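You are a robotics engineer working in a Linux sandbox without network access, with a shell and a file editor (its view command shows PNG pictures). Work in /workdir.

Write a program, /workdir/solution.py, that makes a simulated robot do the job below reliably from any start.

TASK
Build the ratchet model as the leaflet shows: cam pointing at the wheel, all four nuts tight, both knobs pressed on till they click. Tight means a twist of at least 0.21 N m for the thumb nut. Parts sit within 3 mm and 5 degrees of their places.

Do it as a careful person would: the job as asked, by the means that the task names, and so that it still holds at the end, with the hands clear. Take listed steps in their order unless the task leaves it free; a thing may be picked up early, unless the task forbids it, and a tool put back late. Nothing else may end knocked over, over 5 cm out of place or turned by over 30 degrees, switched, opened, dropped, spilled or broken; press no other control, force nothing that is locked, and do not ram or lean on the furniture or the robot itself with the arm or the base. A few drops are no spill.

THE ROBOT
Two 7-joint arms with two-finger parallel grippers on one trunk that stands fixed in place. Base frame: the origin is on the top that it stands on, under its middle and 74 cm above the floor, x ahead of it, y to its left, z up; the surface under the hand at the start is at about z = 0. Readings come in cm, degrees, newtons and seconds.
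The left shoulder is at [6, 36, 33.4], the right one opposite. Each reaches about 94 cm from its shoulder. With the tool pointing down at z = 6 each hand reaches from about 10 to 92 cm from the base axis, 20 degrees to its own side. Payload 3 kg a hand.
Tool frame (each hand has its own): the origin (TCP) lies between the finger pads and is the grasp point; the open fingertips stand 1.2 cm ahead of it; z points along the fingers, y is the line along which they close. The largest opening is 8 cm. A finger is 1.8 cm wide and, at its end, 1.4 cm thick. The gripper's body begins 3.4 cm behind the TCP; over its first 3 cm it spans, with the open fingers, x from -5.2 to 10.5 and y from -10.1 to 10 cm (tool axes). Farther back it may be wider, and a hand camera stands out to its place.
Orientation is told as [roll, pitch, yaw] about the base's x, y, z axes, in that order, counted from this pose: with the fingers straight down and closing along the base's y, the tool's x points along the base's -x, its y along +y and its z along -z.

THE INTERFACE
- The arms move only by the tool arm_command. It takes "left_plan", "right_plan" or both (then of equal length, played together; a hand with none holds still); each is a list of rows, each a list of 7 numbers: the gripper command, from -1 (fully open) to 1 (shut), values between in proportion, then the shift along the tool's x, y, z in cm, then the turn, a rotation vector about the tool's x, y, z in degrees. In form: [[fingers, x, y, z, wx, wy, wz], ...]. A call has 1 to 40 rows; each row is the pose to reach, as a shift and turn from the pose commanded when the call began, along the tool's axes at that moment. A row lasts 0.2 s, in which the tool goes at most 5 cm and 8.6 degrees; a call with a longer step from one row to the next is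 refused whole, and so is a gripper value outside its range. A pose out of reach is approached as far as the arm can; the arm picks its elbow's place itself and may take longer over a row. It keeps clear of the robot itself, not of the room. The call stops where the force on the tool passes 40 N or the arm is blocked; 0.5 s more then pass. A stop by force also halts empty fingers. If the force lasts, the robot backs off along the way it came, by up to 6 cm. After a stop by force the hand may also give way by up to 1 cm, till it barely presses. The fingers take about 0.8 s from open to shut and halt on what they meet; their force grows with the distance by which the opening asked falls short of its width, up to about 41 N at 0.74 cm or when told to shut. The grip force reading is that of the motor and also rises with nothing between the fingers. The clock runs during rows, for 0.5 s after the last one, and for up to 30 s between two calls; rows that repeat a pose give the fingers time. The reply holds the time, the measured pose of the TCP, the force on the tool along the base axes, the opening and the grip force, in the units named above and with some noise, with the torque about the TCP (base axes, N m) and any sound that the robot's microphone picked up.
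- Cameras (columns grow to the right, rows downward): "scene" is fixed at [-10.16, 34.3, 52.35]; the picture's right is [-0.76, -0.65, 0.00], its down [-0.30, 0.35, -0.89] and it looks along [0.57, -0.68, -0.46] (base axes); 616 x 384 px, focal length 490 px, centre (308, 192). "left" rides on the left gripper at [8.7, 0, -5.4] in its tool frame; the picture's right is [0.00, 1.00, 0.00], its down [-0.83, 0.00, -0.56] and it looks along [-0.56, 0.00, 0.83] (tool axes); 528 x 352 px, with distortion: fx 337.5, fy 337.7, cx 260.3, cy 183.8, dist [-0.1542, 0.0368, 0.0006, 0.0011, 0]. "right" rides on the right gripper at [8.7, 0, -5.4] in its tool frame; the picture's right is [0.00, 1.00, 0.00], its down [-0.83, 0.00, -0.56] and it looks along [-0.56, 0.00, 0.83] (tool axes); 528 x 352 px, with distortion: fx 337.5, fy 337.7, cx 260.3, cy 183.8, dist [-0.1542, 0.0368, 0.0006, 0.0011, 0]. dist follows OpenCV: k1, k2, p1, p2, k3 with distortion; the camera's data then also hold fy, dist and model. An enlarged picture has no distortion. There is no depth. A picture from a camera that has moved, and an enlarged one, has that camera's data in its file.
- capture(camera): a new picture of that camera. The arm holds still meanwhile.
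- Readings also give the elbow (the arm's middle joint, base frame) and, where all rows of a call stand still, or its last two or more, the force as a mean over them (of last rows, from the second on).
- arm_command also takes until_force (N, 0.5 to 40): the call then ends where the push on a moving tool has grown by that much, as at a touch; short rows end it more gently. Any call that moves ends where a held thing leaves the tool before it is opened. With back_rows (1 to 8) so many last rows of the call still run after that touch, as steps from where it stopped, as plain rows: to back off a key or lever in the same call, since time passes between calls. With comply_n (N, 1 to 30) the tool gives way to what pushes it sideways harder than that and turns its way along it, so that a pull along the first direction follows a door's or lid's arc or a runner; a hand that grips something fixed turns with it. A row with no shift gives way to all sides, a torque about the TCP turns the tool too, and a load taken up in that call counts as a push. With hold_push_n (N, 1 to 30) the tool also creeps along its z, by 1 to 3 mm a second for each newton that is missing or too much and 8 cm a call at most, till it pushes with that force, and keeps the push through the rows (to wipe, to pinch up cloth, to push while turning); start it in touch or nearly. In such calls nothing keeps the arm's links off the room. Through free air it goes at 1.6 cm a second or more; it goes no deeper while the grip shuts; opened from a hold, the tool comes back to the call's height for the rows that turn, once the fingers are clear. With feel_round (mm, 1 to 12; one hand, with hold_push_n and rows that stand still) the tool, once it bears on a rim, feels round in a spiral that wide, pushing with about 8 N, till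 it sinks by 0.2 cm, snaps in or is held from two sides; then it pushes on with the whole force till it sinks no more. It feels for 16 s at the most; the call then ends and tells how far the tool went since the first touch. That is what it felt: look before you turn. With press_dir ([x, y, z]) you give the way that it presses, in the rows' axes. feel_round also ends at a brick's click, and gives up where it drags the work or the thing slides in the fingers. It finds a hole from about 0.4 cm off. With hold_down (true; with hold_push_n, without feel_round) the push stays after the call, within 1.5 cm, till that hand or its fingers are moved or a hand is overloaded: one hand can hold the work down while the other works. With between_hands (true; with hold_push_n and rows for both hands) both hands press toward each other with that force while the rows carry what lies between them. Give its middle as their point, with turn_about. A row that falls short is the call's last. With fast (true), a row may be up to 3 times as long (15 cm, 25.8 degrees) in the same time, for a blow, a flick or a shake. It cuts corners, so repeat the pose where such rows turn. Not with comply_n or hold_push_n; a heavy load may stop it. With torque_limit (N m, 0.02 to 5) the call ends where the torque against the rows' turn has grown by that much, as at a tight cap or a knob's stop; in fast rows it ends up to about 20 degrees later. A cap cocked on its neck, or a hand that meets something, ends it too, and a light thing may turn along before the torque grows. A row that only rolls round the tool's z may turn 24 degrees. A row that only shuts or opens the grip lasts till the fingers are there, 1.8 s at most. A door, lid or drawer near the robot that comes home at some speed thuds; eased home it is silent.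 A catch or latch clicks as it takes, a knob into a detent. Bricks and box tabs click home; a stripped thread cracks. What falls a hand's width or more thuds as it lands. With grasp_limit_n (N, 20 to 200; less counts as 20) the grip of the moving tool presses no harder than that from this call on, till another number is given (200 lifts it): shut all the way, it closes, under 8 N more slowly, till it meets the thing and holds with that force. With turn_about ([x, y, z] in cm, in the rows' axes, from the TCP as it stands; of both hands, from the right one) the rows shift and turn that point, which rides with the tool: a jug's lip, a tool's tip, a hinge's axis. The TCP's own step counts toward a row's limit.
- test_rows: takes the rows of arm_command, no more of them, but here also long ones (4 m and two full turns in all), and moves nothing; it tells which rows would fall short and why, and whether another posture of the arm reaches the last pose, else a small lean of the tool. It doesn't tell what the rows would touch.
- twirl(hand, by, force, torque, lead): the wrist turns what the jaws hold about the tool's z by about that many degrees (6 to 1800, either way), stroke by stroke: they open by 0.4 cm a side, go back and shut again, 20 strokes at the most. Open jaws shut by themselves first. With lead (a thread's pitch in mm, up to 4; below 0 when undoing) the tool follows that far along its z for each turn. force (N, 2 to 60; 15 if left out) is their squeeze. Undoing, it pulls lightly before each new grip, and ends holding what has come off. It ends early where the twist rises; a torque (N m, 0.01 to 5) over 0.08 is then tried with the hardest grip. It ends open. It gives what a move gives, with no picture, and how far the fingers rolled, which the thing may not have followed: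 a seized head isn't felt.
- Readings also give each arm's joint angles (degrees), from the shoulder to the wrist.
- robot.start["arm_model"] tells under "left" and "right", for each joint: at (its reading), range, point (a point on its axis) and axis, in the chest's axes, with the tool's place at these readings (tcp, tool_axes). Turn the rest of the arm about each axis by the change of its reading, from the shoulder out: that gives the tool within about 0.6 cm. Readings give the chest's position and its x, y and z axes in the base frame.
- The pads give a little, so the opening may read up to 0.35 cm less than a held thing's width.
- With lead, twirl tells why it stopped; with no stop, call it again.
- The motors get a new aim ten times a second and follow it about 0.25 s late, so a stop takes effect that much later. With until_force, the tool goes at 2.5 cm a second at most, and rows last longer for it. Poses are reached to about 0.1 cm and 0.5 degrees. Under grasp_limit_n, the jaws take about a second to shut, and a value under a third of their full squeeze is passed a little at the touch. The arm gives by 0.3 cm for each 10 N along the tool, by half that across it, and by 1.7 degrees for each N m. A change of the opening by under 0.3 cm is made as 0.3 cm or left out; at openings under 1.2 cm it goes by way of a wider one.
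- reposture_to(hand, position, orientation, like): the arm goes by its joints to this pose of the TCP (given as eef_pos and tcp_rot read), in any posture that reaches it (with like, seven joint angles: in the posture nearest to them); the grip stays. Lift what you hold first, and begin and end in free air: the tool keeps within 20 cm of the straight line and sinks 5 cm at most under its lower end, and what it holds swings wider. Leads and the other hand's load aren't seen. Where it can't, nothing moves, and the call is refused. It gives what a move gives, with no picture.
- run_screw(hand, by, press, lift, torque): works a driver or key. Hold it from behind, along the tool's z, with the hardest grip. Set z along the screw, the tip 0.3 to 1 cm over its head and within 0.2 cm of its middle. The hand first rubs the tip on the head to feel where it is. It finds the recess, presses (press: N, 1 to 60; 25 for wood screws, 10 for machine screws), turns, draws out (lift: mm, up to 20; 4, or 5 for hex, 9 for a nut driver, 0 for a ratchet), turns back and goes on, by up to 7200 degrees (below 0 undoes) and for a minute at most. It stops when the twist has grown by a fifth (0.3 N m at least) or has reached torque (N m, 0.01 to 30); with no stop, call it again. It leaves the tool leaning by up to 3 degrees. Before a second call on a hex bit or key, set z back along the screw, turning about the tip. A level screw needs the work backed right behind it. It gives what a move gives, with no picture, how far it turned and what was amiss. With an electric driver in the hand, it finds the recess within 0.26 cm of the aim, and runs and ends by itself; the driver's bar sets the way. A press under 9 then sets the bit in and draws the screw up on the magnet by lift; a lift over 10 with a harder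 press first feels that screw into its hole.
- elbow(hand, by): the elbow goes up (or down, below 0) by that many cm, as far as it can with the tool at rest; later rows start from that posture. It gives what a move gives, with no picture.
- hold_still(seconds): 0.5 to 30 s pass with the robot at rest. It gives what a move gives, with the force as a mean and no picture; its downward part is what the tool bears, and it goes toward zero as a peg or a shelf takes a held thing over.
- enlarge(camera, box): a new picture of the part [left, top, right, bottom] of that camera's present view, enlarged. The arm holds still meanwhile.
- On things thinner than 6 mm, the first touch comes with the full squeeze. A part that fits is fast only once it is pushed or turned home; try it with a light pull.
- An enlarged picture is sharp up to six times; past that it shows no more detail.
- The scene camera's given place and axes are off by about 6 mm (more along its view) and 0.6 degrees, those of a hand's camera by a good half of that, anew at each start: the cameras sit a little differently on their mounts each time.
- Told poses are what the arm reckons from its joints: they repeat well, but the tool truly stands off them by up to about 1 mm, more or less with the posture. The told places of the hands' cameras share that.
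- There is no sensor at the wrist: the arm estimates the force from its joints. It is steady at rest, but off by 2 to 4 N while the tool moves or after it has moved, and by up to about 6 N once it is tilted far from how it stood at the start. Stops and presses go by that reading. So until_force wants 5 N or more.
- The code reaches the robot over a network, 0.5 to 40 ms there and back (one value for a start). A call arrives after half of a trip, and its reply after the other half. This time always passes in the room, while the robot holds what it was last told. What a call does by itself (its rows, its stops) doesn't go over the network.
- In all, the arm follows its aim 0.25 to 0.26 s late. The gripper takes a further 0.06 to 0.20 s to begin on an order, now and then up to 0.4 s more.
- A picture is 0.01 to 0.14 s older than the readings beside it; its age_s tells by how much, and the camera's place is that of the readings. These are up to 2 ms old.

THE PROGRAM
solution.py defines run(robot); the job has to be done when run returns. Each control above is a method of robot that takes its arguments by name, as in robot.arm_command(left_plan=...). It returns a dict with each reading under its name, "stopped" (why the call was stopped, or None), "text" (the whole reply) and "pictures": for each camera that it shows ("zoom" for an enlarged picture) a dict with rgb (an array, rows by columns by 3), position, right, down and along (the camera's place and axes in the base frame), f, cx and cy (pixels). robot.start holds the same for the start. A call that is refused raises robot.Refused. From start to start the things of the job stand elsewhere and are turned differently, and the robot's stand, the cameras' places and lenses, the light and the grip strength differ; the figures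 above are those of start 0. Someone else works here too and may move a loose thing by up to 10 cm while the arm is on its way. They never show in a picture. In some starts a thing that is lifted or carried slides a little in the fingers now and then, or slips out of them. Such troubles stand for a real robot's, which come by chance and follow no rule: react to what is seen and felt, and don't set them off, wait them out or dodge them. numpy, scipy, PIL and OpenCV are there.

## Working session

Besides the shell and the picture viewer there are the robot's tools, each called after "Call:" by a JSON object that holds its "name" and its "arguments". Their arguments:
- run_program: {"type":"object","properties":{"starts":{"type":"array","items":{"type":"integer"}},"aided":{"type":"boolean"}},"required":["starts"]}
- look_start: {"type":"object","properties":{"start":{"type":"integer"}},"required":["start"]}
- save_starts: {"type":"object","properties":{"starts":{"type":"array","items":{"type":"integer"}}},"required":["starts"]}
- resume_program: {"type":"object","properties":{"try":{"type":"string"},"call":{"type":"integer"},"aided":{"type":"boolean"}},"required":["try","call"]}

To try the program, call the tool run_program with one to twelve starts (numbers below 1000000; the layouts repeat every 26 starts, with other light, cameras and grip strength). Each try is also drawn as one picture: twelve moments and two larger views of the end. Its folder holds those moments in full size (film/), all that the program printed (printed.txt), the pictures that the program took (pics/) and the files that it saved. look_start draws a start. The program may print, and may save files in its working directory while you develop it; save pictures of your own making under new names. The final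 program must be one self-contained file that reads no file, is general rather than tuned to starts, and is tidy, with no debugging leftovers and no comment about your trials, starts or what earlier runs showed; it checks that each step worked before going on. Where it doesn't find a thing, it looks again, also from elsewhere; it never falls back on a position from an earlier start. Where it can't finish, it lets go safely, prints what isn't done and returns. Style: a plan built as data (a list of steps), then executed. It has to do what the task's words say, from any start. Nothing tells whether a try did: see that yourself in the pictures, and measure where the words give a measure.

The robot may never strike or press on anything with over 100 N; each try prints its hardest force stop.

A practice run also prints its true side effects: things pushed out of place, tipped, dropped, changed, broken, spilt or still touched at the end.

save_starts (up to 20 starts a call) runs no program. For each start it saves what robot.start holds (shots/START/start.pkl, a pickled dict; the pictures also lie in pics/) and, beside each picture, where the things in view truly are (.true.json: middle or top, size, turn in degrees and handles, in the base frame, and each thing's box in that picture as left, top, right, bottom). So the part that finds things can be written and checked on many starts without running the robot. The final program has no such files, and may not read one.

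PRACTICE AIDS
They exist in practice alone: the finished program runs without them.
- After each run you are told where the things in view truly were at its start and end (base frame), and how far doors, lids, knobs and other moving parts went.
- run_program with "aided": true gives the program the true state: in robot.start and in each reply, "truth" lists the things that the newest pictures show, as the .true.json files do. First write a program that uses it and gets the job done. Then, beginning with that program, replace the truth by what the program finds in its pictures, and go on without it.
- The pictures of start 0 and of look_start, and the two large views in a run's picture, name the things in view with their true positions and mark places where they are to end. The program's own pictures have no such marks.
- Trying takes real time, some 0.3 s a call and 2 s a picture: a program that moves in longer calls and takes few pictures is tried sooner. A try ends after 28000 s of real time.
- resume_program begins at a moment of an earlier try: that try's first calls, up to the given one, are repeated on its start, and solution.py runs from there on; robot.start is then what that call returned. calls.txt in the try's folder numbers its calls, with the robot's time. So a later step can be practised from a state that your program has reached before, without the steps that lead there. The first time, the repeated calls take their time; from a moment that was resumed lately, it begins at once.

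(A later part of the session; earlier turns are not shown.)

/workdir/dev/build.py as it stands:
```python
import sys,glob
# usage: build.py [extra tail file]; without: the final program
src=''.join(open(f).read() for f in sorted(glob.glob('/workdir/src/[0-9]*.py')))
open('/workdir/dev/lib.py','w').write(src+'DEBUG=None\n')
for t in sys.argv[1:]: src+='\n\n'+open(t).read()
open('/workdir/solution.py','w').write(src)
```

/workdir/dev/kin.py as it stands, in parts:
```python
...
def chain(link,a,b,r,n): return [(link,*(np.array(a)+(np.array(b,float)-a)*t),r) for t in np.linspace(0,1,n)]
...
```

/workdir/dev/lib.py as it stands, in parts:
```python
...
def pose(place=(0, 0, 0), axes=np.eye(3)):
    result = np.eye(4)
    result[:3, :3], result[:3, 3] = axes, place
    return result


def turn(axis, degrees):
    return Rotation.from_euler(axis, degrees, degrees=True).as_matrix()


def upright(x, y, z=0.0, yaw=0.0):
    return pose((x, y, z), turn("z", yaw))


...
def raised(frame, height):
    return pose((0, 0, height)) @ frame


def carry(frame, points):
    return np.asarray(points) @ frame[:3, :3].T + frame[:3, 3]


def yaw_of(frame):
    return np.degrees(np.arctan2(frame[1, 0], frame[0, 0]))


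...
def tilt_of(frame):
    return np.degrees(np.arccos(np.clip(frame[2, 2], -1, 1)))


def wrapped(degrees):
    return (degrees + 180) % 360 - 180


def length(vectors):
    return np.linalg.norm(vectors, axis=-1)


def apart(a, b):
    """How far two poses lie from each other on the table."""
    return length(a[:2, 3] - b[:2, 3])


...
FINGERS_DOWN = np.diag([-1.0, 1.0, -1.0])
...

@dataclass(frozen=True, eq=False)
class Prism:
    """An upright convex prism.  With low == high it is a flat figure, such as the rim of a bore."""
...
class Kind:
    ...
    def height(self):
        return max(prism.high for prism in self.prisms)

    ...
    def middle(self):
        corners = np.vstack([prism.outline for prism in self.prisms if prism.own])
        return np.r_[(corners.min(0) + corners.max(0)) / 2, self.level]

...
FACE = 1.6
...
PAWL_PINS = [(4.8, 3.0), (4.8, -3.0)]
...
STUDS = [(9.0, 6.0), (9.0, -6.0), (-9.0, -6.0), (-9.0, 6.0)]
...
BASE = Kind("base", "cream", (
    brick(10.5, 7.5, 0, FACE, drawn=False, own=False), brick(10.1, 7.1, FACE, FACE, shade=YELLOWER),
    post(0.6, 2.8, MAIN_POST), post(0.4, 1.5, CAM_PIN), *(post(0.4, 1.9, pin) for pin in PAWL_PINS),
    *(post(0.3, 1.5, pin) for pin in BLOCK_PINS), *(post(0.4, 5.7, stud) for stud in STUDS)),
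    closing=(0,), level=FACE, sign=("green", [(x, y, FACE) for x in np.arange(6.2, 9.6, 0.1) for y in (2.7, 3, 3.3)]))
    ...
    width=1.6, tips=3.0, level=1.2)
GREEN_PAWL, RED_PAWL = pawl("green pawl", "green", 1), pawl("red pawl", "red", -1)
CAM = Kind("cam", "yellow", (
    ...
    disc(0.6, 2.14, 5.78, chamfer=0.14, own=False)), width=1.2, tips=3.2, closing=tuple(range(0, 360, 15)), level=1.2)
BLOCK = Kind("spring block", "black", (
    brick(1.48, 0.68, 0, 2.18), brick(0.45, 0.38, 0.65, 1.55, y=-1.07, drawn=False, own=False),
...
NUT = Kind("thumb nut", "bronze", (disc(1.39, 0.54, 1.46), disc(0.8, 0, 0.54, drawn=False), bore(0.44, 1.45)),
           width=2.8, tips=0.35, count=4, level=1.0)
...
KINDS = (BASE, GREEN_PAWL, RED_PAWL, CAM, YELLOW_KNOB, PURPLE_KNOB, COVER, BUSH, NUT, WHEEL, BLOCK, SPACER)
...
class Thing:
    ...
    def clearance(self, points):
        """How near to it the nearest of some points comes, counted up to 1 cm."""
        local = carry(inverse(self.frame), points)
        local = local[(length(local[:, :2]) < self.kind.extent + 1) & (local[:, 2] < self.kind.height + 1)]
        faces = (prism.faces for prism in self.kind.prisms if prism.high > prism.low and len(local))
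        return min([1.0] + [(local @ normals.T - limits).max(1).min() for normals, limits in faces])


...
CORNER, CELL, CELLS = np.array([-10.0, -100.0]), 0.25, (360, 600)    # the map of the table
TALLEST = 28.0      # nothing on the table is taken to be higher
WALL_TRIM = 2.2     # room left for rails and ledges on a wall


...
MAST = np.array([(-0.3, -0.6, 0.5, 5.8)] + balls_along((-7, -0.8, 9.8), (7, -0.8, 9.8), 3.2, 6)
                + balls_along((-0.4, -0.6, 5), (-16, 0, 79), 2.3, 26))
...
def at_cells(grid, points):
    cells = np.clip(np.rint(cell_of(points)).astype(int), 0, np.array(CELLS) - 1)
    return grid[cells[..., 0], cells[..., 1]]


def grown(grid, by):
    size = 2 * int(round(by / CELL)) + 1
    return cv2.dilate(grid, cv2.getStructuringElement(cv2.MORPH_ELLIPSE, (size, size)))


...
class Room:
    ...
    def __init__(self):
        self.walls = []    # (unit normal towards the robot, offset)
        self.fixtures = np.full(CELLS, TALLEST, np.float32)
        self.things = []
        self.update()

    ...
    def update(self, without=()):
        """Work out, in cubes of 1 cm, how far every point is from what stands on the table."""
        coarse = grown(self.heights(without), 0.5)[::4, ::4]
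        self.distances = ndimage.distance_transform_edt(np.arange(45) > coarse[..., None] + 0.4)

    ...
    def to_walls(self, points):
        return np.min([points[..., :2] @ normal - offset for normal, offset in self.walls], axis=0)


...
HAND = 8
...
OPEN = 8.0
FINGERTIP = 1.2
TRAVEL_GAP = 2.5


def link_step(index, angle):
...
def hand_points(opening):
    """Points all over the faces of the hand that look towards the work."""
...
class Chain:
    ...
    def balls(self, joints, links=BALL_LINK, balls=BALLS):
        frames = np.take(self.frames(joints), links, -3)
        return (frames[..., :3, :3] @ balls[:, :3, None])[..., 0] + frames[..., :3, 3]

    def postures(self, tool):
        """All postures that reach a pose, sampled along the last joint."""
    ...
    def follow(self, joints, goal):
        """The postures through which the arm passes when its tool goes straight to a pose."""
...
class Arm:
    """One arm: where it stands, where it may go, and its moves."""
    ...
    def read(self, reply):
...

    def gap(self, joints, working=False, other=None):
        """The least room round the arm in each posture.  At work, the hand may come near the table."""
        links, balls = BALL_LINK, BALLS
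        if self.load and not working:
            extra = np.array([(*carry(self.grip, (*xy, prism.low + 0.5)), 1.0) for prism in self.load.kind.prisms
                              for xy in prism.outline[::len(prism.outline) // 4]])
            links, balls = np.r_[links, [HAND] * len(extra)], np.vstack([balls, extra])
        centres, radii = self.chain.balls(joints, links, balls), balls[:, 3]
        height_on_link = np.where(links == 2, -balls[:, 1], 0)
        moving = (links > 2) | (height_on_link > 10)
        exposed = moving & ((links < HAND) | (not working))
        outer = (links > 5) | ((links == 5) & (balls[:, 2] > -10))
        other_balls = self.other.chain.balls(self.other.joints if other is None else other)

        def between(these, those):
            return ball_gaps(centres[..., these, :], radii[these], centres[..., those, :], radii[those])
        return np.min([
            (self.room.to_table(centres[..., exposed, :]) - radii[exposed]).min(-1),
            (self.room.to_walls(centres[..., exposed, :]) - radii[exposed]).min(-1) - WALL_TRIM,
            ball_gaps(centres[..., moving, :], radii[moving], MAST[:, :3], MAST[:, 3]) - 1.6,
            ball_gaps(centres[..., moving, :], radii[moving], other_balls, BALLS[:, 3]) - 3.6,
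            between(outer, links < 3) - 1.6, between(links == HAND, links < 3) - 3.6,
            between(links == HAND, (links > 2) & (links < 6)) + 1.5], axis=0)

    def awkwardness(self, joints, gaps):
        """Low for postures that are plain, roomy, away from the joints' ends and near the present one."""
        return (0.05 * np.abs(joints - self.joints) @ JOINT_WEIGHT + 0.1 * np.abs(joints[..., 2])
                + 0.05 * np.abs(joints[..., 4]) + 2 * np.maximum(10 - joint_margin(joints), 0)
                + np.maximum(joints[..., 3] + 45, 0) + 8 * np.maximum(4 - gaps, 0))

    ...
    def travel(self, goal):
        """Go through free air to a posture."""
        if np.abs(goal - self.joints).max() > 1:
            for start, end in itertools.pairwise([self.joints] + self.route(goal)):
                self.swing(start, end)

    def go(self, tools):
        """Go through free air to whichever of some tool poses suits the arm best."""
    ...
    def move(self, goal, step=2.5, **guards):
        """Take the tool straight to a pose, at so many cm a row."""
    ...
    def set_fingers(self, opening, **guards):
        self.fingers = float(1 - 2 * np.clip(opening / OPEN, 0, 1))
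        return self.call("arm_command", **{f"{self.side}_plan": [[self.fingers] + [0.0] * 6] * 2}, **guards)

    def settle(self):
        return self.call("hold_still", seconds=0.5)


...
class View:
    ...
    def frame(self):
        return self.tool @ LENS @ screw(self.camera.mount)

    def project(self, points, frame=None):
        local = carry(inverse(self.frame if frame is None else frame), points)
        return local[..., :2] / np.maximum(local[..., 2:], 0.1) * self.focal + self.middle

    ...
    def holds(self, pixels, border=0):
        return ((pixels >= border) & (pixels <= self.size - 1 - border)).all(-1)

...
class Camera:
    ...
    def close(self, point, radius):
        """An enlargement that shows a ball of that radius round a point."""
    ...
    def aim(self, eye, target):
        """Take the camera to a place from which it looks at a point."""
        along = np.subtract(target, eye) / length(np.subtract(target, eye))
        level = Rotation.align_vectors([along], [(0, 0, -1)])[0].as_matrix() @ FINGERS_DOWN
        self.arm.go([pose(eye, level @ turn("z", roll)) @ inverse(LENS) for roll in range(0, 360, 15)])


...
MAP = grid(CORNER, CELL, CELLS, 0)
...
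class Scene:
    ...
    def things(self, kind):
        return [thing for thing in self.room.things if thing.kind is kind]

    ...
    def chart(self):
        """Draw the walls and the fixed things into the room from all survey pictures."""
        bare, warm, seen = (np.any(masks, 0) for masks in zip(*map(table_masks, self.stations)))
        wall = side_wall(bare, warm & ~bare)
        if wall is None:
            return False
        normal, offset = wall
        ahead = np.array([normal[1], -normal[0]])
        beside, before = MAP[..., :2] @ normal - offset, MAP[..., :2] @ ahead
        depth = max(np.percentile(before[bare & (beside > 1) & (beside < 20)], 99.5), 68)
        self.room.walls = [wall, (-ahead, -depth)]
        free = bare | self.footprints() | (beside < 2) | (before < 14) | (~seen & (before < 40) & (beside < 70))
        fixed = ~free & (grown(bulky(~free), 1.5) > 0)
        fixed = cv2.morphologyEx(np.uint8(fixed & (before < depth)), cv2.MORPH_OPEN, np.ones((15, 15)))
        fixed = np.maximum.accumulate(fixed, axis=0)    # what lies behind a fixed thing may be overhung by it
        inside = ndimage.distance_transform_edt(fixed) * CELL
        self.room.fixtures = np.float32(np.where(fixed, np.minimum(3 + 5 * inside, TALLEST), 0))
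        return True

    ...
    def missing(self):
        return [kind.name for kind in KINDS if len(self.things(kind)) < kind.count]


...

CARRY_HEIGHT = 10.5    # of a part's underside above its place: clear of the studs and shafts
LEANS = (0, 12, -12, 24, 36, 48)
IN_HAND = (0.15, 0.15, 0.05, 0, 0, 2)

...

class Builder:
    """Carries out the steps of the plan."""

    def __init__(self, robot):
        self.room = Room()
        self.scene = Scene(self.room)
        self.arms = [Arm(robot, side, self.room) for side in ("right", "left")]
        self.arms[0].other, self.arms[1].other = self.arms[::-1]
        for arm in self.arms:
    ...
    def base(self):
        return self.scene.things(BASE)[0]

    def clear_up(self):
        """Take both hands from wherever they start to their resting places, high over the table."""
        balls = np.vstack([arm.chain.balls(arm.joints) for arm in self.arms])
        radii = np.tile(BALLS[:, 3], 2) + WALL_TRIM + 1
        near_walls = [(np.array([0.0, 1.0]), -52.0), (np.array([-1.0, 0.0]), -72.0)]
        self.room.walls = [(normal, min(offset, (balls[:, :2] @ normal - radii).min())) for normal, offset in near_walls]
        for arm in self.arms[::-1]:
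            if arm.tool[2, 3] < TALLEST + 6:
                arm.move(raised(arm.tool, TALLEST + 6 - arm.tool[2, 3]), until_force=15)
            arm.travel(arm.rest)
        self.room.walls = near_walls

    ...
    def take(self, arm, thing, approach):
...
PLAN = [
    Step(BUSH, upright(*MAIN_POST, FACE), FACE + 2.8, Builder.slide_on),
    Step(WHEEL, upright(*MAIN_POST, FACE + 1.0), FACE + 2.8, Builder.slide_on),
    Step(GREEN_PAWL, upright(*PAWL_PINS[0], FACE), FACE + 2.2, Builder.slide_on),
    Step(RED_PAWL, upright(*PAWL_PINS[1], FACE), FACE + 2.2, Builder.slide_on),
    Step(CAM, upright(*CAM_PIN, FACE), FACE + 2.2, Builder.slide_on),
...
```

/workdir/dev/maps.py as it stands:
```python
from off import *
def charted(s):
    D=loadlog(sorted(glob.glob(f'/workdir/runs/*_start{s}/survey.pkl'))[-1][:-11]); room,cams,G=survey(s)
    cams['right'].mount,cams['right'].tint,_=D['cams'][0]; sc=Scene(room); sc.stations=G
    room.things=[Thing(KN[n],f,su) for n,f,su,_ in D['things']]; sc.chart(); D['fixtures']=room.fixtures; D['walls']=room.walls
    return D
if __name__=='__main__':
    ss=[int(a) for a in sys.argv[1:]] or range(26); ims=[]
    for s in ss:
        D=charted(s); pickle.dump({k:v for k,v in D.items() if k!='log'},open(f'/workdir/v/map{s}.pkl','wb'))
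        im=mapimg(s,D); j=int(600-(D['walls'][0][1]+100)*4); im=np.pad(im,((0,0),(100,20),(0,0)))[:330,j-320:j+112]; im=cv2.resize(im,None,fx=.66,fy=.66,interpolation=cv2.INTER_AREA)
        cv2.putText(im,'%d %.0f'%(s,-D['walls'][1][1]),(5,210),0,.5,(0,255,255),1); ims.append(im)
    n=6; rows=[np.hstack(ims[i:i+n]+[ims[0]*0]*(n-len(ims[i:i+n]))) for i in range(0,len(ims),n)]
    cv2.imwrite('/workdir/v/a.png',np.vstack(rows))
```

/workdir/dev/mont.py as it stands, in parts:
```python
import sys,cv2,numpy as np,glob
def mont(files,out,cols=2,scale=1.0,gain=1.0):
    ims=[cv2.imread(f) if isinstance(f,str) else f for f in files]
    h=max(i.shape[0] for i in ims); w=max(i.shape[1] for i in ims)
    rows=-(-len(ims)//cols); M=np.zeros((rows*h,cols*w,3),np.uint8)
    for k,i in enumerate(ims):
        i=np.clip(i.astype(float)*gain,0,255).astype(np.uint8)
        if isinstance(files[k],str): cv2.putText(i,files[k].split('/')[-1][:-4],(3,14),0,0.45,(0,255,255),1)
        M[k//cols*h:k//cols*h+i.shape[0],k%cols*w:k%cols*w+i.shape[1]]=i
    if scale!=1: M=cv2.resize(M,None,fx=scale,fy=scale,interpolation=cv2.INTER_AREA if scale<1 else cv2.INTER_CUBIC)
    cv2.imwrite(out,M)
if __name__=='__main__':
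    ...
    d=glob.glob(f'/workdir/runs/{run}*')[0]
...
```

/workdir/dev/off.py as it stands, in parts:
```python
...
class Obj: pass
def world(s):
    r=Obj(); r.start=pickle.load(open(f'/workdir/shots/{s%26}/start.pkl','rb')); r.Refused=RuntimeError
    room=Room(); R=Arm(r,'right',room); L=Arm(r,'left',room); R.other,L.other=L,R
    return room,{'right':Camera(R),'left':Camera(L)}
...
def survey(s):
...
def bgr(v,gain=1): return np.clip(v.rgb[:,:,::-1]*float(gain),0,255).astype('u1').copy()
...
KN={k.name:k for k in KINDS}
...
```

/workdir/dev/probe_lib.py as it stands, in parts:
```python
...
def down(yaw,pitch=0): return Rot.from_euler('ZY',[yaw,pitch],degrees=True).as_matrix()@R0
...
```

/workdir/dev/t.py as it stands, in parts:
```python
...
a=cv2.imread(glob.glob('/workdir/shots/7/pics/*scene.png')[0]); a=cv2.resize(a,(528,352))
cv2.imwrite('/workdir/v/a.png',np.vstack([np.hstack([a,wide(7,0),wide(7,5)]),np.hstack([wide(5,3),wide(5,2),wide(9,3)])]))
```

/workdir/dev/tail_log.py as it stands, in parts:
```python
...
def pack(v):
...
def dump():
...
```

```bash
cd /workdir/runs && for d in 031 033 035; do echo "## $d"; cut -c1-260 ${d}_start7/printed.txt | tail -16; done; sed -n '/^def run/,$p' 035_start7/solution.py | cut -c1-220; python3 - <<'E'
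import json,glob
d=json.load(open(glob.glob('/workdir/shots/0/pics/*scene*.true.json')[0]))
d=d if isinstance(d,list) else d.get('things',d)
print([ (t['name'],t['centre'],t.get('size')) for t in d if 'leaf' in t['name'] or 'display' in t['name']], d[0])
E
```

```text
## 031
  right width 2.71 cost 5 support 0.80 0.80 z -0.00
   hold [ 0.2  -0.01 -0.05 -0.  ] 0.75
   hold [ 0.02 -0.01 -0.01 -0.02] 0.81
   base [ 0.24  0.   -0.01 -0.    0.   -0.08] 0.82 0.56
   hold [ 0.02 -0.02 -0.02  0.01] 0.79
   base [-0.    0.    0.04  0.06 -0.02 -0.09] 0.82 0.56
down [-0.    0.03  1.44 -0.04  0.14  0.29] F [-0.8 -0.1  0.7] T [-0.01, -0.23, 0.06] w 2.71 t 564.7 right joints allow a turn about the tool's z of: [210.0, -120.0] | stopped in row 4 (right hand): the force on the tool changed by as much as was asked; the com
still [-0.    0.02  1.44  0.16 -0.32  0.29] F [-0.5  0.   1.2] T [0.11, -0.2, 0.05] w 2.71 t 565.8 
twirl [-0.02 -0.09  1.15 -0.07 -0.44 -9.91] F [0.2 1.1 3. ] T [-0.13, 0.02, -0.01] w 0.04 t 587.6 fingers rolled: 190.0 | strokes: 2 | stopped: the grip shut on nothing
twirl [-0.02 -0.09  1.15 -0.07 -0.44 -9.91] F [0.2 1.2 3. ] T [-0.13, 0.03, -0.02] w 0.04 t 589.7 fingers rolled: 0.0 | strokes: 0 | stopped: the jaws are shut, and hold nothing
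twirl [-0.02 -0.09  1.15 -0.07 -0.44 -9.91] F [0.3 1.2 2.9] T [-0.13, 0.04, -0.01] w 0.04 t 591.8 fingers rolled: 0.0 | strokes: 0 | stopped: the jaws are shut, and hold nothing
twirl [-0.02 -0.09  1.15 -0.07 -0.44 -9.91] F [0.4 1.1 3. ] T [-0.12, 0.04, -0.02] w 0.04 t 593.9 fingers rolled: 0.0 | strokes: 0 | stopped: the jaws are shut, and hold nothing
twirl [-0.02 -0.09  1.15 -0.07 -0.44 -9.91] F [0.3 1.1 2.9] T [-0.13, 0.04, -0.01] w 0.04 t 595.9 fingers rolled: 0.0 | strokes: 0 | stopped: the jaws are shut, and hold nothing
   base [ 0.04 -0.02  0.02  0.01  0.01  0.13] 0.80 0.75
   placed [-0.08 -0.03  0.38  0.07] 0.37
== step 13 thumb nut clock 601.6
## 033
  right width 3.61 cost 10 support 0.72 0.78 z -0.05
   hold [ 0.16  0.04 -0.06 -0.  ] 0.44
   hold [-0.04 -0.23  0.02 -0.01] 0.61
   base [-0.06  0.08  0.02 -0.    0.01  0.12] 1.00 0.64
   hold [ 0.03  0.16 -0.04 -0.03] 0.62
   base [-0.   -0.01 -0.   -0.01 -0.   -0.05] 1.00 0.65
down [-0.04  0.01  1.45  0.35] F [-1.4  1.7  0.8] stops so far: 3, the hardest at 45 N | stopped in row 5 (right hand): the force on the tool changed by as much as was asked; the commanded pose now lies on the row's line, as far along as the tool got
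push [-0.    0.03  1.37  0.45] F [-1.3  0.4  3.7] stops so far: 3, the hardest at 45 N
push [0.02 0.05 1.26 0.45] F [-3.6 -1.6 12.7] stops so far: 3, the hardest at 45 N
push [0.03 0.   0.26 0.35] F [-1.3  0.7  1.6] stops so far: 3, the hardest at 45 N
push [0.04 0.01 0.06 0.45] F [-7.4 -3.7 22.9] heard: snap | stops so far: 3, the hardest at 45 N
push [-0.06 -0.04 -0.14  0.55] F [-0.9  2.7 -0.2] stops so far: 4, the hardest at 45 N | stopped in row 12 (right hand): the force on the tool passed its limit at 44 N (the readings are from after the stop); the commanded pose is now the measured one
push [-0.07 -0.04 -0.14  0.55] F [-0.4  1.5  0.1] stops so far: 5, the hardest at 45 N | stopped in row 13 (right hand): the force on the tool passed its limit at 42 N (the readings are from after the stop); the commanded pose is now the measured one
   hold [ 0.24  0.1   0.04 -0.03] 0.66
   base [ 0.01  0.05 -0.    0.02 -0.01 -0.03] 0.99 0.82
   placed [ 0.06 -0.07  0.09 -3.39] 0.74
## 035
[([36.2, -19.2, 6.7], -98.0)]
0.1 fingers rolled: 38.0 | strokes: 2 | stopped: the twist at the wrist rose to the torque asked for 823.7 q7 -58 z 7.12 [([36.2, -19.2, 6.6], -135.0)]
0.15 fingers rolled: 2.0 | strokes: 2 | stopped: the twist at the wrist rose to the torque asked for 835.7 q7 -52 z 7.10 [([36.2, -19.2, 6.6], -141.0)]
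0.22 fingers rolled: 200.0 | strokes: 3 855.6 q7 141 z 7.25 [([36.2, -19.3, 6.6], -154.0)]
0.3 fingers rolled: 200.0 | strokes: 3 884.5 q7 -11 z 7.14 [([36.2, -19.3, 6.6], -154.0)]
0.45 fingers rolled: 200.0 | strokes: 3 903.6 q7 7 z 7.27 [([36.1, -19.3, 6.6], -155.0)]
0.8 fingers rolled: 200.0 | strokes: 3 922.0 q7 27 z 7.25 [([36.1, -19.4, 6.6], -156.0)]
def run(robot):
    room=Room(); arm=Arm(robot,'right',room); arm.fingers=1-2*arm.width/8
    def nut():
        r=robot.capture(camera='right')
        return [(t['centre'],t.get('turn',t.get('yaw',t))) for t in r['truth'] if 'nut' in t['name'] and t['centre'][2]>5]
    print(nut())
    for tq in (.1,.15,.22,.3,.45,.8):
        r=arm.call('twirl',hand='right',by=200,torque=tq,lead=1.25); print(tq,brief(r),r['clock'],'q7 %.0f z %.2f'%(arm.joints[6],arm.tool[2,3]),nut())
    arm.set_fingers(4); arm.move(raised(arm.tool,7))
[] {'name': 'ratchet model base', 'centre': [33.4, -42.2, 3.7], 'size': [21.0, 15.0, 7.3], 'yaw': -89.0, 'tilt': 0, 'foot_top_z': [0.0, 7.3], 'box': [329, 168, 444, 257]}
```

```bash
cd /workdir && grep -h "s [0-9]" runs/039*/printed.txt runs/040*/printed.txt runs/041*/printed.txt | awk '{print $NF}' | sort -n | tr '\n' ' '; python3 - <<'E'
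import re
def sub(f,a,b):
    s=open(f).read(); assert s.count(a)==1,(f,a,s.count(a)); open(f,'w').write(s.replace(a,b))
f='/workdir/src/3_room.py'
sub(f,"WALL_TRIM = 2.2     # room left for rails and ledges on a wall\n","WALL_GAP = 1.5      # from the table's edge to the wall\nRAIL_HEIGHT, RAIL_DEPTH = 21.0, 1.2    # from about this height on, a rail may stand out from the wall\n")
sub(f,"self.walls = []    # (unit normal towards the robot, offset)","self.walls = []    # the table's edges along them: (unit normal towards the robot, offset)")
sub(f,"        return np.min([points[..., :2] @ normal - offset for normal, offset in self.walls], axis=0)",
"        edges = np.min([points[..., :2] @ normal - offset for normal, offset in self.walls], axis=0)\n        return edges + WALL_GAP - RAIL_DEPTH * (points[..., 2] > RAIL_HEIGHT)")
f='/workdir/src/4_arm.py'
sub(f,".min(-1) - WALL_TRIM,",".min(-1),")
sub(f,"between(outer, links < 3) - 1.6, between(links == HAND, links < 3) - 3.6,","between(outer, links < 3) - 1.0, between(body, links < 3) - BODY_GUARD,")
sub(f,"        other_balls = self.other","        body = (links == HAND) & (balls[:, 2] < -4)\n        other_balls = self.other")
sub(f,"TRAVEL_GAP = 2.5\n","TRAVEL_GAP = 2.5\nBODY_GUARD = 2.0    # the robot keeps at least this much between a gripper's body and itself\n")
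f='/workdir/src/7_scene.py'
sub(f,"""        self.room.fixtures = np.float32(np.where(fixed, np.minimum(3 + 5 * inside, TALLEST), 0))
""","""        front = ndimage.minimum_filter1d(np.where(fixed, before, np.inf).min(0), int(4 / CELL))
        heights = np.where(front > 45, 1.5 + 2.2 * (before - front), 3 + 5 * inside)    # the leaflet at the back leans away
        self.room.fixtures = np.float32(np.where(fixed, np.minimum(heights, TALLEST), 0))
""")
E
cat > src/8_planner.py <<'E'


# ---------------------------------------------------------------- ways to take a thing and to put it down

CARRY_HEIGHT = 10.5    # of a part's underside above the table: clear of the studs and shafts
LEANS = (0, 12, -12, 24, -24, 36, 48, 57)


@dataclass
class Approach:
    """A pose at which the hand works, and the posture above it from which the arm goes straight down."""
    tool: np.ndarray
    joints: np.ndarray
    hover: np.ndarray
    opening: float
    cost: float


@dataclass
class Way:
    """One hold that serves both to take a thing and to put it down.  A rough one turns the thing as it shuts."""
    arm: Arm
    thing: Thing
    take: Approach
    put: Approach
    rough: bool


def grip_for(kind, yaw, lean, rough=False):
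    """The tool's pose in a part's frame: leaning about the closing line, with the fingertips at their height."""
    depth = FINGERTIP * np.cos(np.radians(lean)) + 0.9 * abs(np.sin(np.radians(lean)))
    tips = min(kind.tips, 0.7) if rough else kind.tips
    return upright(*kind.middle[:2] * rough, tips + depth, yaw) @ pose(axes=turn("y", lean) @ FINGERS_DOWN)


def turned_round(kind, frame):
    """The poses that are as good as this one for a part of this kind."""
    return [frame] if kind.closing else [frame @ upright(0, 0, 0, yaw) for yaw in range(0, 360, 15)]


def release_opening(kind):
    return kind.width + 0.45


class Planner:
    """Finds ways for a hand to come down on one thing and on the place where it is to go."""

    def __init__(self, room, thing):
        room.update([thing])
        self.room, self.thing, self.kind = room, thing, thing.kind
        self.others = [other for other in room.things if other is not thing]
        self.near, self.wide = grown(room.fixtures, 0.25), grown(room.fixtures, 1)

    def hand_cost(self, tool, opening, also=()):
        """0 where the hand has room, more where it is cramped, None where it does not fit."""
        points = carry(tool, hand_points(opening))
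        wall = self.room.to_walls(points).min()
        if wall < 0.6 or (points[:, 2] - at_cells(self.near, points)).min() < 0.15:
            return None
        gap = min([1] + [thing.clearance(points) for thing in (*self.others, *also)
                         if apart(thing.frame, tool) < thing.kind.extent + 14])
        if gap < 0.15:
            return None
        return 10.0 * (wall < 1.6) + 10.0 * ((points[:, 2] - at_cells(self.wide, points)).min() < 0.15) + 20 * (1 - gap)

    def approaches(self, arm, tools, openings, lift, also=(), extra_cost=lambda tool: 0):
        """Ways to reach any of some tool poses from above, cheapest first."""
        options = []
        for tool in tools:
            fits = [(cost + 4 * rank, opening) for rank, opening in enumerate(openings)
                    if (cost := self.hand_cost(tool, opening, also)) is not None]
            joints = arm.chain.postures(tool) if fits else []
            if len(joints):
                gaps = arm.gap(joints, working=True, other=arm.other.rest)
                costs = np.where(gaps > 0.6, arm.awkwardness(joints, gaps), np.inf) + min(fits)[0] + extra_cost(tool)
                options += [(costs[k], tool, joints[k], min(fits)[1]) for k in np.argsort(costs)[:12:4] if costs[k] < np.inf]
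        for cost, tool, joints, opening in sorted(options, key=lambda option: option[0]):
            path = arm.chain.follow(joints, raised(tool, lift))
            if (path is not None and arm.gap(path, working=True, other=arm.other.rest).min() > 0.4
                    and arm.gap(path[-1], other=arm.other.rest, loaded=False) > -0.5):
                yield Approach(tool, joints, path[-1], opening, cost)

    def puts(self, arm, grip, goals, opening, **preference):
        tools = [frame @ grip for goal in goals for frame in turned_round(self.kind, goal)]
        return self.approaches(arm, tools, [opening], CARRY_HEIGHT - goals[0][2, 3], **preference)

    def ways(self, arms, start, goals, leans=LEANS, rough=False):
        """Holds that take the thing from a pose to any of some goals, best first."""
        kind, itself = self.kind, [Thing(self.kind, start)]
        openings = [4.6, 6.2, OPEN] if rough else [kind.width + spare for spare in (1.6, 0.8)]
        for arm, lean in sorted(itertools.product(arms, leans), key=lambda pair: abs(pair[1]) + 20 * arms.index(pair[0])):
            found = []
            for yaw in range(0, 360, 15) if rough else kind.closing or (0,):
                grip = grip_for(kind, yaw, lean, rough)
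                tools = [frame @ grip for frame in turned_round(kind, start)]
                takes = list(itertools.islice(self.approaches(arm, tools, openings, CARRY_HEIGHT, itself), 4))
                put = next(self.puts(arm, grip, goals, release_opening(kind)), None) if takes else None
                askew = min(abs(wrapped(yaw - closing)) for closing in kind.closing or (0,))
                found += [(take.cost + put.cost + 0.3 * askew, Way(arm, self.thing, take, put, rough)) for take in takes if put]
            yield from (way for _, way in sorted(found, key=lambda pair: pair[0]))

    def free_spots(self, arms):
        """Places on the table with room for the thing and for a hand, the most open one first."""
        heights = self.room.heights([self.thing])
        clear, open_above = (ndimage.distance_transform_edt(heights <= limit) * CELL for limit in (0, 4.5))
        robot = np.min([length(MAP[..., :2] - foot) for foot in [(0, 0)] + [arm.chain.foot[:2, 3] for arm in arms]], 0)
        scores = np.minimum.reduce([4 * (clear - self.kind.extent), open_above, self.room.to_walls(MAP), robot - 12]).clip(None, 14)
        scores -= 0.05 * length(MAP[..., :2] - (34, -25)) + 99 * (clear < self.kind.extent + 1) + 99 * (MAP[..., 0] < 14)
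        for _ in range(4):
            spot = MAP[np.unravel_index(scores.argmax(), CELLS)]
            if scores.max() > -50:
                yield spot
            scores[length(MAP - spot) < 8] = -99

    def relays(self, arms, goal, leans):
        """Holds that take the thing to a free spot from which another hold takes it to its goal."""
        for spot in self.free_spots(arms):
            stops = [upright(*spot, yaw) for yaw in range(0, 360, 30 if self.kind.closing else 360)]
            stops = [stop for stop in stops if any(self.ways(arms, stop, [goal], leans))]
            for rough in (False, True)[:1 + (len(self.kind.closing) == 2)] if stops else ():
                yield from self.ways(arms, self.thing.frame, stops, rough=rough)
E
git mv 2>/dev/null; mv src/8_job.py src/9_job.py
python3 - <<'E'
def sub(f,a,b):
    s=open(f).read(); assert s.count(a)==1,(f,a,s.count(a)); open(f,'w').write(s.replace(a,b))
f='/workdir/src/4_arm.py'
sub(f,"def gap(self, joints, working=False, other=None):","def gap(self, joints, working=False, other=None, loaded=True):")
sub(f,"if self.load and not working:","if self.load and loaded and not working:")
f='/workdir/src/9_job.py'
s=open(f).read()
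a=s.index("@dataclass\nclass Approach"); b=s.index("class Builder")
s=s[:a]+s[b:]
s=s.replace("CARRY_HEIGHT = 10.5    # of a part's underside above its place: clear of the studs and shafts\nLEANS = (0, 12, -12, 24, 36, 48)\n","")
open(f,'w').write(s)
E
cat > dev/study.py <<'E'
from off import *
import lib,os
if 'G' in os.environ: lib.BODY_GUARD=float(os.environ['G'])
EXTRA={0:[('cover',42.5,-17,-90)],10:[('cover',42.5,13,-90)],6:[('red pawl',18.8,-69.0,82)],11:[('cam',14.9,14.8,-45)],12:[('cam',28.8,5.2,-55)],14:[('spring block',14.3,-47.6,143)],20:[('spring block',24.95,-80.9,-43)]}
def setup(s):
    c=pickle.load(open(f'/workdir/v/map{s}.pkl','rb'))
    r=Obj(); r.start=pickle.load(open(f'/workdir/shots/{s%26}/start.pkl','rb')); r.Refused=RuntimeError
    B=Builder(r); B.room.things=[Thing(KN[n],f,su) for n,f,su,_ in c['things']]; B.room.walls=c['walls']; B.room.fixtures=c['fixtures']
    for n,x,y,a in EXTRA.get(s,[]):
        if n in B.scene.missing(): B.room.things.append(Thing(KN[n],upright(x,y,0,a)))
    for a in B.arms: a.joints=a.rest.copy()
    B.room.update(); return B
def tag(w): 
    l=180-tilt_of(w.take.tool); l*=-np.sign(w.take.tool[2,0]) if 0 else np.sign(w.take.tool[2,0]+1e-9)
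    return '%s%.0f%s'%(w.arm.side[0],l,'~'*w.rough)
def study(s):
    B=setup(s); out=[]; t0=time.time()
    for i,step in enumerate(PLAN):
        t=[t for t in B.scene.things(step.kind) if t.seat is None][0]; goal=B.base.frame@step.seat
        pl=Planner(B.room,t); leans=(0,) if step.kind is NUT else LEANS
        w=next(pl.ways(B.arms,t.frame,[goal],leans),None); n=step.kind.name[:3]
        if w is None:
            w=next(pl.relays(B.arms,goal,leans),None)
            if w: out.append('%s>%s'%(n,tag(w)))
            else:
                put=any(any(pl.puts(a,grip_for(t.kind,y,l),[goal],release_opening(t.kind))) for a in B.arms for l in leans for y in t.kind.closing or (0,))
                out.append('!%d%s%s'%(i,n,' take%s'%t.frame[:2,3].round(0) if put else ' put'))
        elif tag(w)!='r0' and tag(w)!='r-0': out.append('%s:%s'%(n,tag(w)))
        t.seat=step.seat; t.frame=goal
    return '%d (%.0fs) '%(s,time.time()-t0)+' '.join(sorted(out,key=lambda o:o[0]=='!'))
if __name__=='__main__':
    from multiprocessing import Pool
    for l in Pool(2).imap(study,[int(a) for a in sys.argv[1:]] or range(26)): print(l,flush=True)
E
python3 dev/build.py && cd dev && python3 maps.py && OMP_NUM_THREADS=1 timeout 560 python3 study.py
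```

```text
17.1 18.3 19.6 19.7 20.4 20.9 21.0 21.1 21.1 21.2 22.0 22.0 22.2 23.8 23.8 24.2 26.0 26.9 27.2 27.2 29.1 30.0 30.5 32.0 34.2 35.0 0 (25s) whe:r12 gre:r-12 red:r-12 cam:r12 spr>r12~ spr>r12 spa:r12 spa:r12 thu>r12 thu>r-12 pur:r24 !0bus take[ 20. -37.] !10spa take[ 64. -72.]
1 (11s) bus:r36 whe:l0 red:r12 cam:r24 spr:r-24 spr:r-12 spa:r48 spa:r57 cov:r12 pur:r12 !14thu put !15thu put
2 (72s) bus:r36 whe:r36 red:r12 cam:l12 spr:r12 spa:r36 spa:r36 spa:r-24 cov:r36 thu>r12 yel:r36 pur:r36 !2gre put !5spr put !10spa take[ 66. -63.] !12thu put !15thu put
3 (27s) bus:r12 gre>r48~ red>r-24~ cam:r-12 spa:r-12 spa:r12 spa:r12 spa:r36 thu>r0 !6spr take[ 12. -47.] !15thu put
4 (9s) bus:r12 whe:r12 gre:r24 red:r12 cam:r12 spa:r12 thu>r12 pur:r24 !14thu put
5 (25s) gre:r12 red>r24 cam:r12 spr>r12~ spr:l12 spa:r48 spa:r-24 spa:r12 thu>r12 !0bus take[9. 0.] !12thu put
6 (14s) bus:r12 gre:r24 red>r-24 cam:r-24 spr>r0 spr>r48 spa:r12 spa:r-12 spa:r36 thu>r12
7 (8s) bus:r12 red:r12 cam:l-24 spr:r12 spr>r0~ spa:r12 thu:l0 thu:l0
8 (8s) bus:r-12 gre>r0~ red:l0 spr>l-24 spr:r36 spa:r-12 thu>r-12 thu:l0
9 (20s) bus:r-24 whe:r36 gre>r12 red>r-12 cam:r12 spr>r0 spr:r48 spa:r48 spa:r12 spa:r48 spa:r-24 thu:l0 !12thu put
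10 (21s) bus:r12 whe:r12 gre>r24 red>l-24 cam:r12 spr>r0~ spa:r12 spa:r36 thu:l0 thu>r-12 !5spr take[ 15. -44.] !15thu put
11 (24s) whe:r12 spr>r-12~ spr>r12~ spa:r12 spa:r-12 spa:l-12 thu:l0 thu:l0 !0bus take[ 18. -31.] !2gre take[ 18. -47.] !15thu take[ 50. -56.]
12 (17s) bus:r12 gre:r-12 red>r0 cam:r-12 spr:r-24 spr>r24 spa:r36 spa:r12 cov:r12 thu>r12 thu>r12 !13thu put
13 (10s) bus:r-24 whe:r12 gre:r12 red:r36 cam:r12 spr>r36 spa:r12 spa:r12 spa:l-24 !15thu put
14 (17s) gre:l12 red>l-24~ spr>r-24 spa:r12 spa:r12 thu>r12 !6spr take[ 14. -48.]
15 (24s) bus:r12 gre>l-24~ spr>r-12~ spr:r12 spa:r12 spa:r12 spa:r-12 thu>r12 !3red take[ 16. -25.] !7spa take[ 22. -48.] !15thu put
16 (10s) bus:r-12 gre:l0 spr>r48~ spa:r12 spa:r-12 thu>r12
17 (16s) bus:r12 whe:r12 gre>r-12~ red:r24 cam:r12 spr>r12~ spr>r12 spa:r12 spa:r12 thu>r0
18 (32s) whe:r-12 gre:r-12 red:r12 cam:r12 spr>r48~ spr>r0 spa:r12 spa:r12 spa:r12 thu>r0 thu>r12 !0bus take[ 14. -45.] !13thu put
19 (74s) gre>l0 cam:r-12 spr>r12~ spa:r36 spa:r12 cov:r36 thu:l0 !3red put !6spr put !8spa put !13thu put
20 (41s) bus:r12 whe:r36 red:r12 cam:r-12 spr>r57~ spa:r48 spa:r12 spa:r12 cov:r24 yel:r-12 !2gre put !5spr put !12thu put
21 (30s) bus:r12 whe:r12 gre:r-12 red:r12 spr>r48 spa:r-24 spa:r12 spa:r12 thu>r0 !6spr put
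22 (18s) gre:r36 red:l0 spr:r12 spr:l0 !0bus take[12. -6.] !16yel take[ 50. -11.]
23 (10s) bus:r12 gre:r12 red:l-12 spr>l36 spr>r12~ spa:r-24 spa:r12 spa:r12 thu:l0 thu>r12
24 (15s) whe:r-24 gre:l0 spr:r48 spr:r12 spa:r12 spa:r-24 thu>r-12 !3red take[ 65. -50.] !14thu put
25 (10s) bus:r12 gre:r12 red:r24 cam:r12 spr>r12 spr:r-24 spa:r48 spa:r-24 thu>r0 thu>r12
```

```bash
cd /workdir/dev && cat > t3.py <<'E'
from study import *
for s in range(26):
    B=setup(s); f=B.base.frame; sh=np.array([6,-36.])
    def r(P,c): return min(length(carry(f,(*p,0))[:2]-c) for p in P)
    near=sorted((round(length(carry(t.frame,t.kind.middle)[:2]-sh),1),t.kind.name[:3]) for t in B.room.things if t.kind is not BASE)
    print(s,f[:2,3].round(0),'%.0f'%yaw_of(f),'stud %.1f pawl %.1f block %.1f | mast %.1f %.1f'%(r(STUDS,sh),r(PAWL_PINS,sh),r([(1.8,5.2),(1.8,-5.2)],sh),r(STUDS,0),r(PAWL_PINS,0)),' '.join('%s%.1f'%(n,d) for d,n in near if d<16))
E
python3 t3.py
```

```text
0 [ 33. -42.] -89 stud 21.4 pawl 26.9 block 23.7 | mast 43.1 56.1 bus13.9
1 [ 27. -39.] -13 stud 12.9 pawl 26.0 block 23.3 | mast 36.9 49.4 
2 [ 23. -36.] 83 stud 12.6 pawl 15.1 block 11.9 | mast 31.8 36.9 
3 [ 20. -15.] 79 stud 14.7 pawl 28.8 block 25.4 | mast 16.9 20.7 spr12.6 gre15.1
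4 [ 33. -52.] -90 stud 21.7 pawl 31.4 block 27.7 | mast 50.5 64.0 
5 [ 20. -16.] -174 stud 14.3 pawl 19.1 block 19.5 | mast 14.9 19.9 
6 [ 31. -32.] -89 stud 19.6 pawl 21.9 block 19.7 | mast 33.8 46.2 spr12.9
7 [ 30. -10.] -91 stud 24.9 pawl 30.0 block 30.9 | mast 24.6 31.0 
8 [ 33. -10.] -86 stud 27.2 pawl 32.1 block 32.4 | mast 26.3 33.6 
9 [ 27. -21.] 173 stud 15.4 pawl 20.5 block 21.3 | mast 23.4 28.5 spr14.0
10 [ 22. -16.] 77 stud 15.1 pawl 29.2 block 25.7 | mast 19.4 23.1 spr12.3
11 [ 32. -17.] -90 stud 22.8 pawl 27.4 block 27.4 | mast 27.6 36.7 bus13.1
12 [ 30. -31.] -98 stud 16.8 pawl 20.1 block 18.7 | mast 32.9 43.9 
13 [ 31. -40.] 22 stud 14.6 pawl 28.4 block 24.8 | mast 43.0 49.4 
14 [ 33. -12.] -90 stud 25.4 pawl 30.4 block 30.8 | mast 26.7 33.9 spr14.3 red15.6
15 [ 25. -10.] 5 stud 21.8 pawl 33.5 block 29.8 | mast 16.1 30.1 red14.5 gre15.2
16 [33. -6.] -92 stud 29.3 pawl 34.4 block 35.4 | mast 27.1 31.5 spr13.4
17 [ 33. -42.] -90 stud 20.7 pawl 25.9 block 22.7 | mast 42.3 55.3 
18 [ 30. -37.] -93 stud 19.9 pawl 21.4 block 18.8 | mast 36.7 49.3 bus12.0 spr13.8
19 [19. -4.] -177 stud 26.3 pawl 30.4 block 29.5 | mast 10.0 14.2 
20 [ 25. -45.] 93 stud 12.8 pawl 16.5 block 15.7 | mast 40.7 45.8 whe14.8
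21 [ 31. -43.] -89 stud 18.9 pawl 25.0 block 21.7 | mast 42.2 55.5 spr14.0
22 [ 35. -12.] -93 stud 27.2 pawl 32.2 block 32.6 | mast 29.6 35.7 
23 [ 33. -12.] -90 stud 25.5 pawl 30.5 block 30.9 | mast 26.8 34.0 
24 [ 25. -13.] 1 stud 19.8 pawl 31.4 block 27.7 | mast 17.6 31.5 
25 [ 33. -40.] -90 stud 21.0 pawl 25.4 block 22.3 | mast 41.2 54.1 spa12.3
```

```bash
cd /workdir/dev && cat > why.py <<'E'
from study import *
import collections
def terms(arm,q):
    # the single terms of Arm.gap
    import lib; keep=np.min; got=[]
    def spy(a,*k,**kw):
        if isinstance(a,list) and len(a)==7: got.append(np.array(a))
        return keep(a,*k,**kw)
    np.min=spy
    try: arm.gap(q,working=True,other=arm.other.rest)
    finally: np.min=keep
    return got[-1]
N='table wall mast other outer body fore'.split()
def why(s,name,xy,leans=(-30,-24,-12,0,24,36,48,52,57),rough=None):
    B=setup(s); t=min((t for t in B.room.things if t.kind.name.startswith(name)),key=lambda t:length(t.frame[:2,3]-xy)); k=t.kind
    for st in PLAN:
        if st.kind is k: break
        u=[u for u in B.scene.things(st.kind) if u.seat is None][0]; u.seat=st.seat; u.frame=B.base.frame@st.seat
    pl=Planner(B.room,t); rough=len(k.closing)==2; out=[]
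    for lean in leans:
        best=(-99,'hand')
        for yaw in range(0,360,15):
            tool=t.frame@grip_for(k,yaw,lean,rough)
            if all(pl.hand_cost(tool,o,[t]) is None for o in ([4.6,6.2,8] if rough else [k.width+.8])): continue
            for arm in B.arms:
                q=arm.chain.postures(tool)
                if not len(q): best=max(best,(-50,'ik')); continue
                T=terms(arm,q); g=T.min(0); i=g.argmax()
                if g[i]>.6:
                    p=arm.chain.follow(q[i],raised(tool,10.5))
                    if p is None: best=max(best,(.61,'follow'))
                    else: T=terms(arm,p); best=max(best,(T.min()+10,'lift-'+N[T.min(1).argmin()]+'/%.1f'%arm.gap(p[-1],other=arm.other.rest)))
                else: best=max(best,(g[i],N[T[:,i].argmin()]))
        out.append('%d:%s'%(lean,best[1])+('%.1f'%best[0] if -50<best[0]<.6 else '(%.1f)'%(best[0]-10) if best[0]>1 else ''))
    print(s,name,t.frame[:2,3].round(0),' '.join(out))
if __name__=='__main__':
  for a in [(0,'bush',(20,-37)),(0,'spa',(64,-72)),(2,'spa',(66,-63)),(3,'spr',(12,-47)),(5,'bush',(9,0)),(10,'spr',(15,-44)),(11,'bush',(0,0)),(11,'gre',(0,0)),(11,'thu',(50,-56)),(14,'spr',(14,-48)),(15,'red',(0,0)),(15,'spa',(22,-48)),(18,'bush',(0,0)),(22,'bush',(0,0)),(22,'yel',(0,0)),(24,'red',(0,0))]: why(*a)
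E
python3 why.py
```

```text
0 bush [ 20. -37.] -30:body-1.7 -24:body-0.1 -12:follow 0:body-0.1 24:body-0.1 36:follow 48:outer0.4 52:outer0.4 57:hand
0 spa [ 64. -72.] -30:hand -24:hand -12:hand 0:hand 24:hand 36:wall-7.1 48:hand 52:hand 57:hand
2 spa [ 66. -63.] -30:hand -24:hand -12:hand 0:hand 24:hand 36:hand 48:hand 52:hand 57:hand
3 spr [ 12. -47.] -30:body-1.0 -24:outer0.2 -12:body0.1 0:body-1.1 24:body-1.4 36:body-0.3 48:lift-wall/-0.4(-0.4) 52:outer0.4 57:outer0.4
5 bush [9. 0.] -30:mast-4.8 -24:mast-4.9 -12:mast-5.0 0:mast-5.2 24:mast-4.1 36:mast-3.5 48:mast-4.5 52:mast-4.2 57:hand
10 spr [ 15. -44.] -30:body-2.8 -24:body-3.2 -12:body-5.9 0:body-1.7 24:body-3.2 36:body-2.5 48:body-2.0 52:outer-0.9 57:outer-0.9
11 bush [ 18. -31.] -30:body-0.4 -24:follow -12:body-0.0 0:body-1.2 24:body-1.1 36:body0.2 48:body-5.7 52:body-5.7 57:hand
11 gre [ 18. -47.] -30:body-0.4 -24:body0.2 -12:outer0.3 0:follow 24:body0.2 36:follow 48:body-1.3 52:body-1.3 57:body-1.4
11 thu [ 50. -56.] -30:lift-wall/1.1(4.3) -24:hand -12:hand 0:hand 24:hand 36:hand 48:hand 52:hand 57:hand
14 spr [ 14. -48.] -30:outer-4.1 -24:body-3.4 -12:outer-2.7 0:wall-3.7 24:hand 36:body-4.7 48:outer-5.0 52:outer-5.0 57:body-5.4
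15 red [ 16. -25.] -30:body-2.0 -24:lift-other/-0.1(-0.1) -12:lift-outer/-0.7(-0.7) 0:body0.4 24:follow 36:follow 48:body-1.3 52:body-1.1 57:body-1.0
15 spa [ 22. -48.] -30:follow -24:follow -12:follow 0:wall0.4 24:hand 36:follow 48:follow 52:follow 57:body-0.9
18 bush [ 14. -45.] -30:follow -24:follow -12:body-0.4 0:body-1.7 24:body-1.3 36:outer-1.6 48:body0.4 52:lift-body/-0.8(-0.8) 57:hand
22 bush [12. -6.] -30:mast0.2 -24:mast-0.3 -12:mast-1.4 0:mast-2.1 24:mast-1.4 36:mast-0.8 48:mast-0.1 52:mast0.2 57:hand
22 yel [ 50. -11.] -30:hand -24:hand -12:hand 0:hand 24:hand 36:hand 48:hand 52:hand 57:hand
24 red [ 65. -50.] -30:hand -24:hand -12:hand 0:hand 24:hand 36:hand 48:hand 52:hand 57:hand
```

```bash
cd /workdir/dev && cat > t3.py <<'E'
from off import *
ims=[]
for s in (5,19,22):
    room,cams,G=survey(s); D=pickle.load(open(f'/workdir/v/map{s}.pkl','rb')); cams['right'].mount=D['cams'][0][0]
    vs=[v for g in G for v in g if v.holds(v.project(np.array([4,0,6.])),70)]
    for v in vs[:2]:
        im=bgr(v,1.8)
        for b in MAST[:10]:
            p=v.project(b[:3]); cv2.circle(im,tuple(np.int32(p)),int(b[3]*v.focal/length(b[:3]-v.frame[:3,3])),(0,255,0),1)
        cv2.putText(im,'%d %s'%(s,v.frame[:3,3].round(0)),(3,14),0,.5,(0,255,255),1); ims.append(im)
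print(len(ims)); ims=ims[:4]; ims+=[ims[0]*0]*(4-len(ims))
cv2.imwrite('/workdir/v/a.png',np.vstack([np.hstack(ims[:2]),np.hstack(ims[2:])]))
E
python3 t3.py
```

```text
3
```

View /workdir/v/a.png

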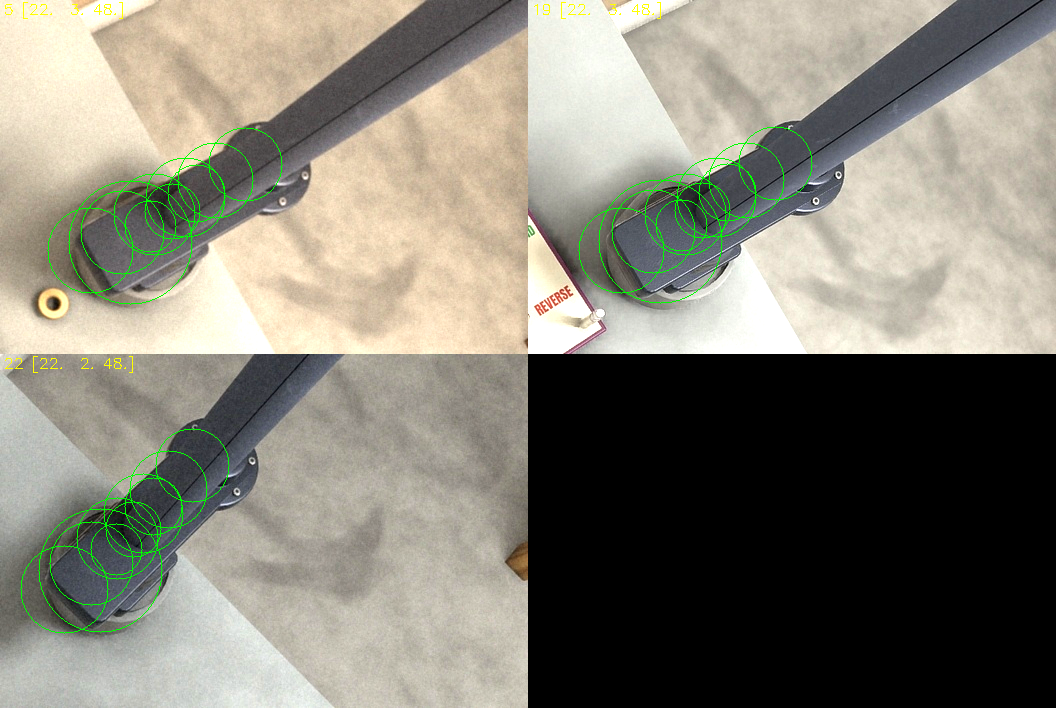

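```bash
cd /workdir && sed -i 's/+ WALL_TRIM + 1$/+ 2/' src/9_job.py && cat > dev/tail_p.py <<'E'
def run(robot):
    global B
    B=Builder(robot); B.clear_up(); R,L=B.arms
    c=pickle.load(open('/workdir/v/map7.pkl','rb')); B.room.things=[Thing({k.name:k for k in KINDS}[n],f,su) for n,f,su,_ in c['things']]; B.room.walls=c['walls']; B.room.fixtures=c['fixtures']; B.room.update()
    R.camera.mount,R.camera.tint,_=c['cams'][0]; V=[]
    for eye in ((26,-3,20),(12,16,14),(16,-16,16)):
        try: R.camera.aim(eye,(2,0,6)); V.append(pack(R.camera.close(np.array([2,0,6.]),10)))
        except Trouble as t: print(t)
    pickle.dump(V,open('mast.pkl','wb'))
    R.set_fingers(0); res=[]
    for x,y in ((7,-.6),(5,-.6),(3,-.6)):
        tool=upright(x,y,18,0)@pose(axes=turn('y',30)@FINGERS_DOWN)
        try:
            if x==7: R.go([pose((8,0,4))@tool])
            R.move(tool); r=R.move(raised(tool,-14),step=.5,until_force=6)
            res.append((x,carry(R.tool,(0,0,1.2)).round(1),r['stopped'] and r['stopped'][:70])); R.move(tool)
        except Trouble as t: res.append((x,str(t)[:60]))
    print(res); R.move(pose((8,0,4))@tool)
    base=B.base; R.set_fingers(8); pl=Planner(B.room,base)
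    tools=[base.frame@upright(4.8,0,FACE+1.6,y)@pose(axes=FINGERS_DOWN) for y in (0,180)]
    a=next(pl.approaches(R,tools,[8],8,[base])); B.room.update(); R.travel(a.hover); R.settle(); R.move(raised(a.tool,6)); print(R.move(a.tool,until_force=8)['stopped'])
    R.set_fingers(0); print(R.width)
    r=R.move(pose((-1,-9,0))@R.tool@upright(0,0,0,-35),step=.5); print(r['stopped'],R.force)
    R.set_fingers(8); R.move(raised(R.tool,10))
E
python3 dev/build.py dev/tail_log.py dev/tail_p.py
```

```text
(no output)
```

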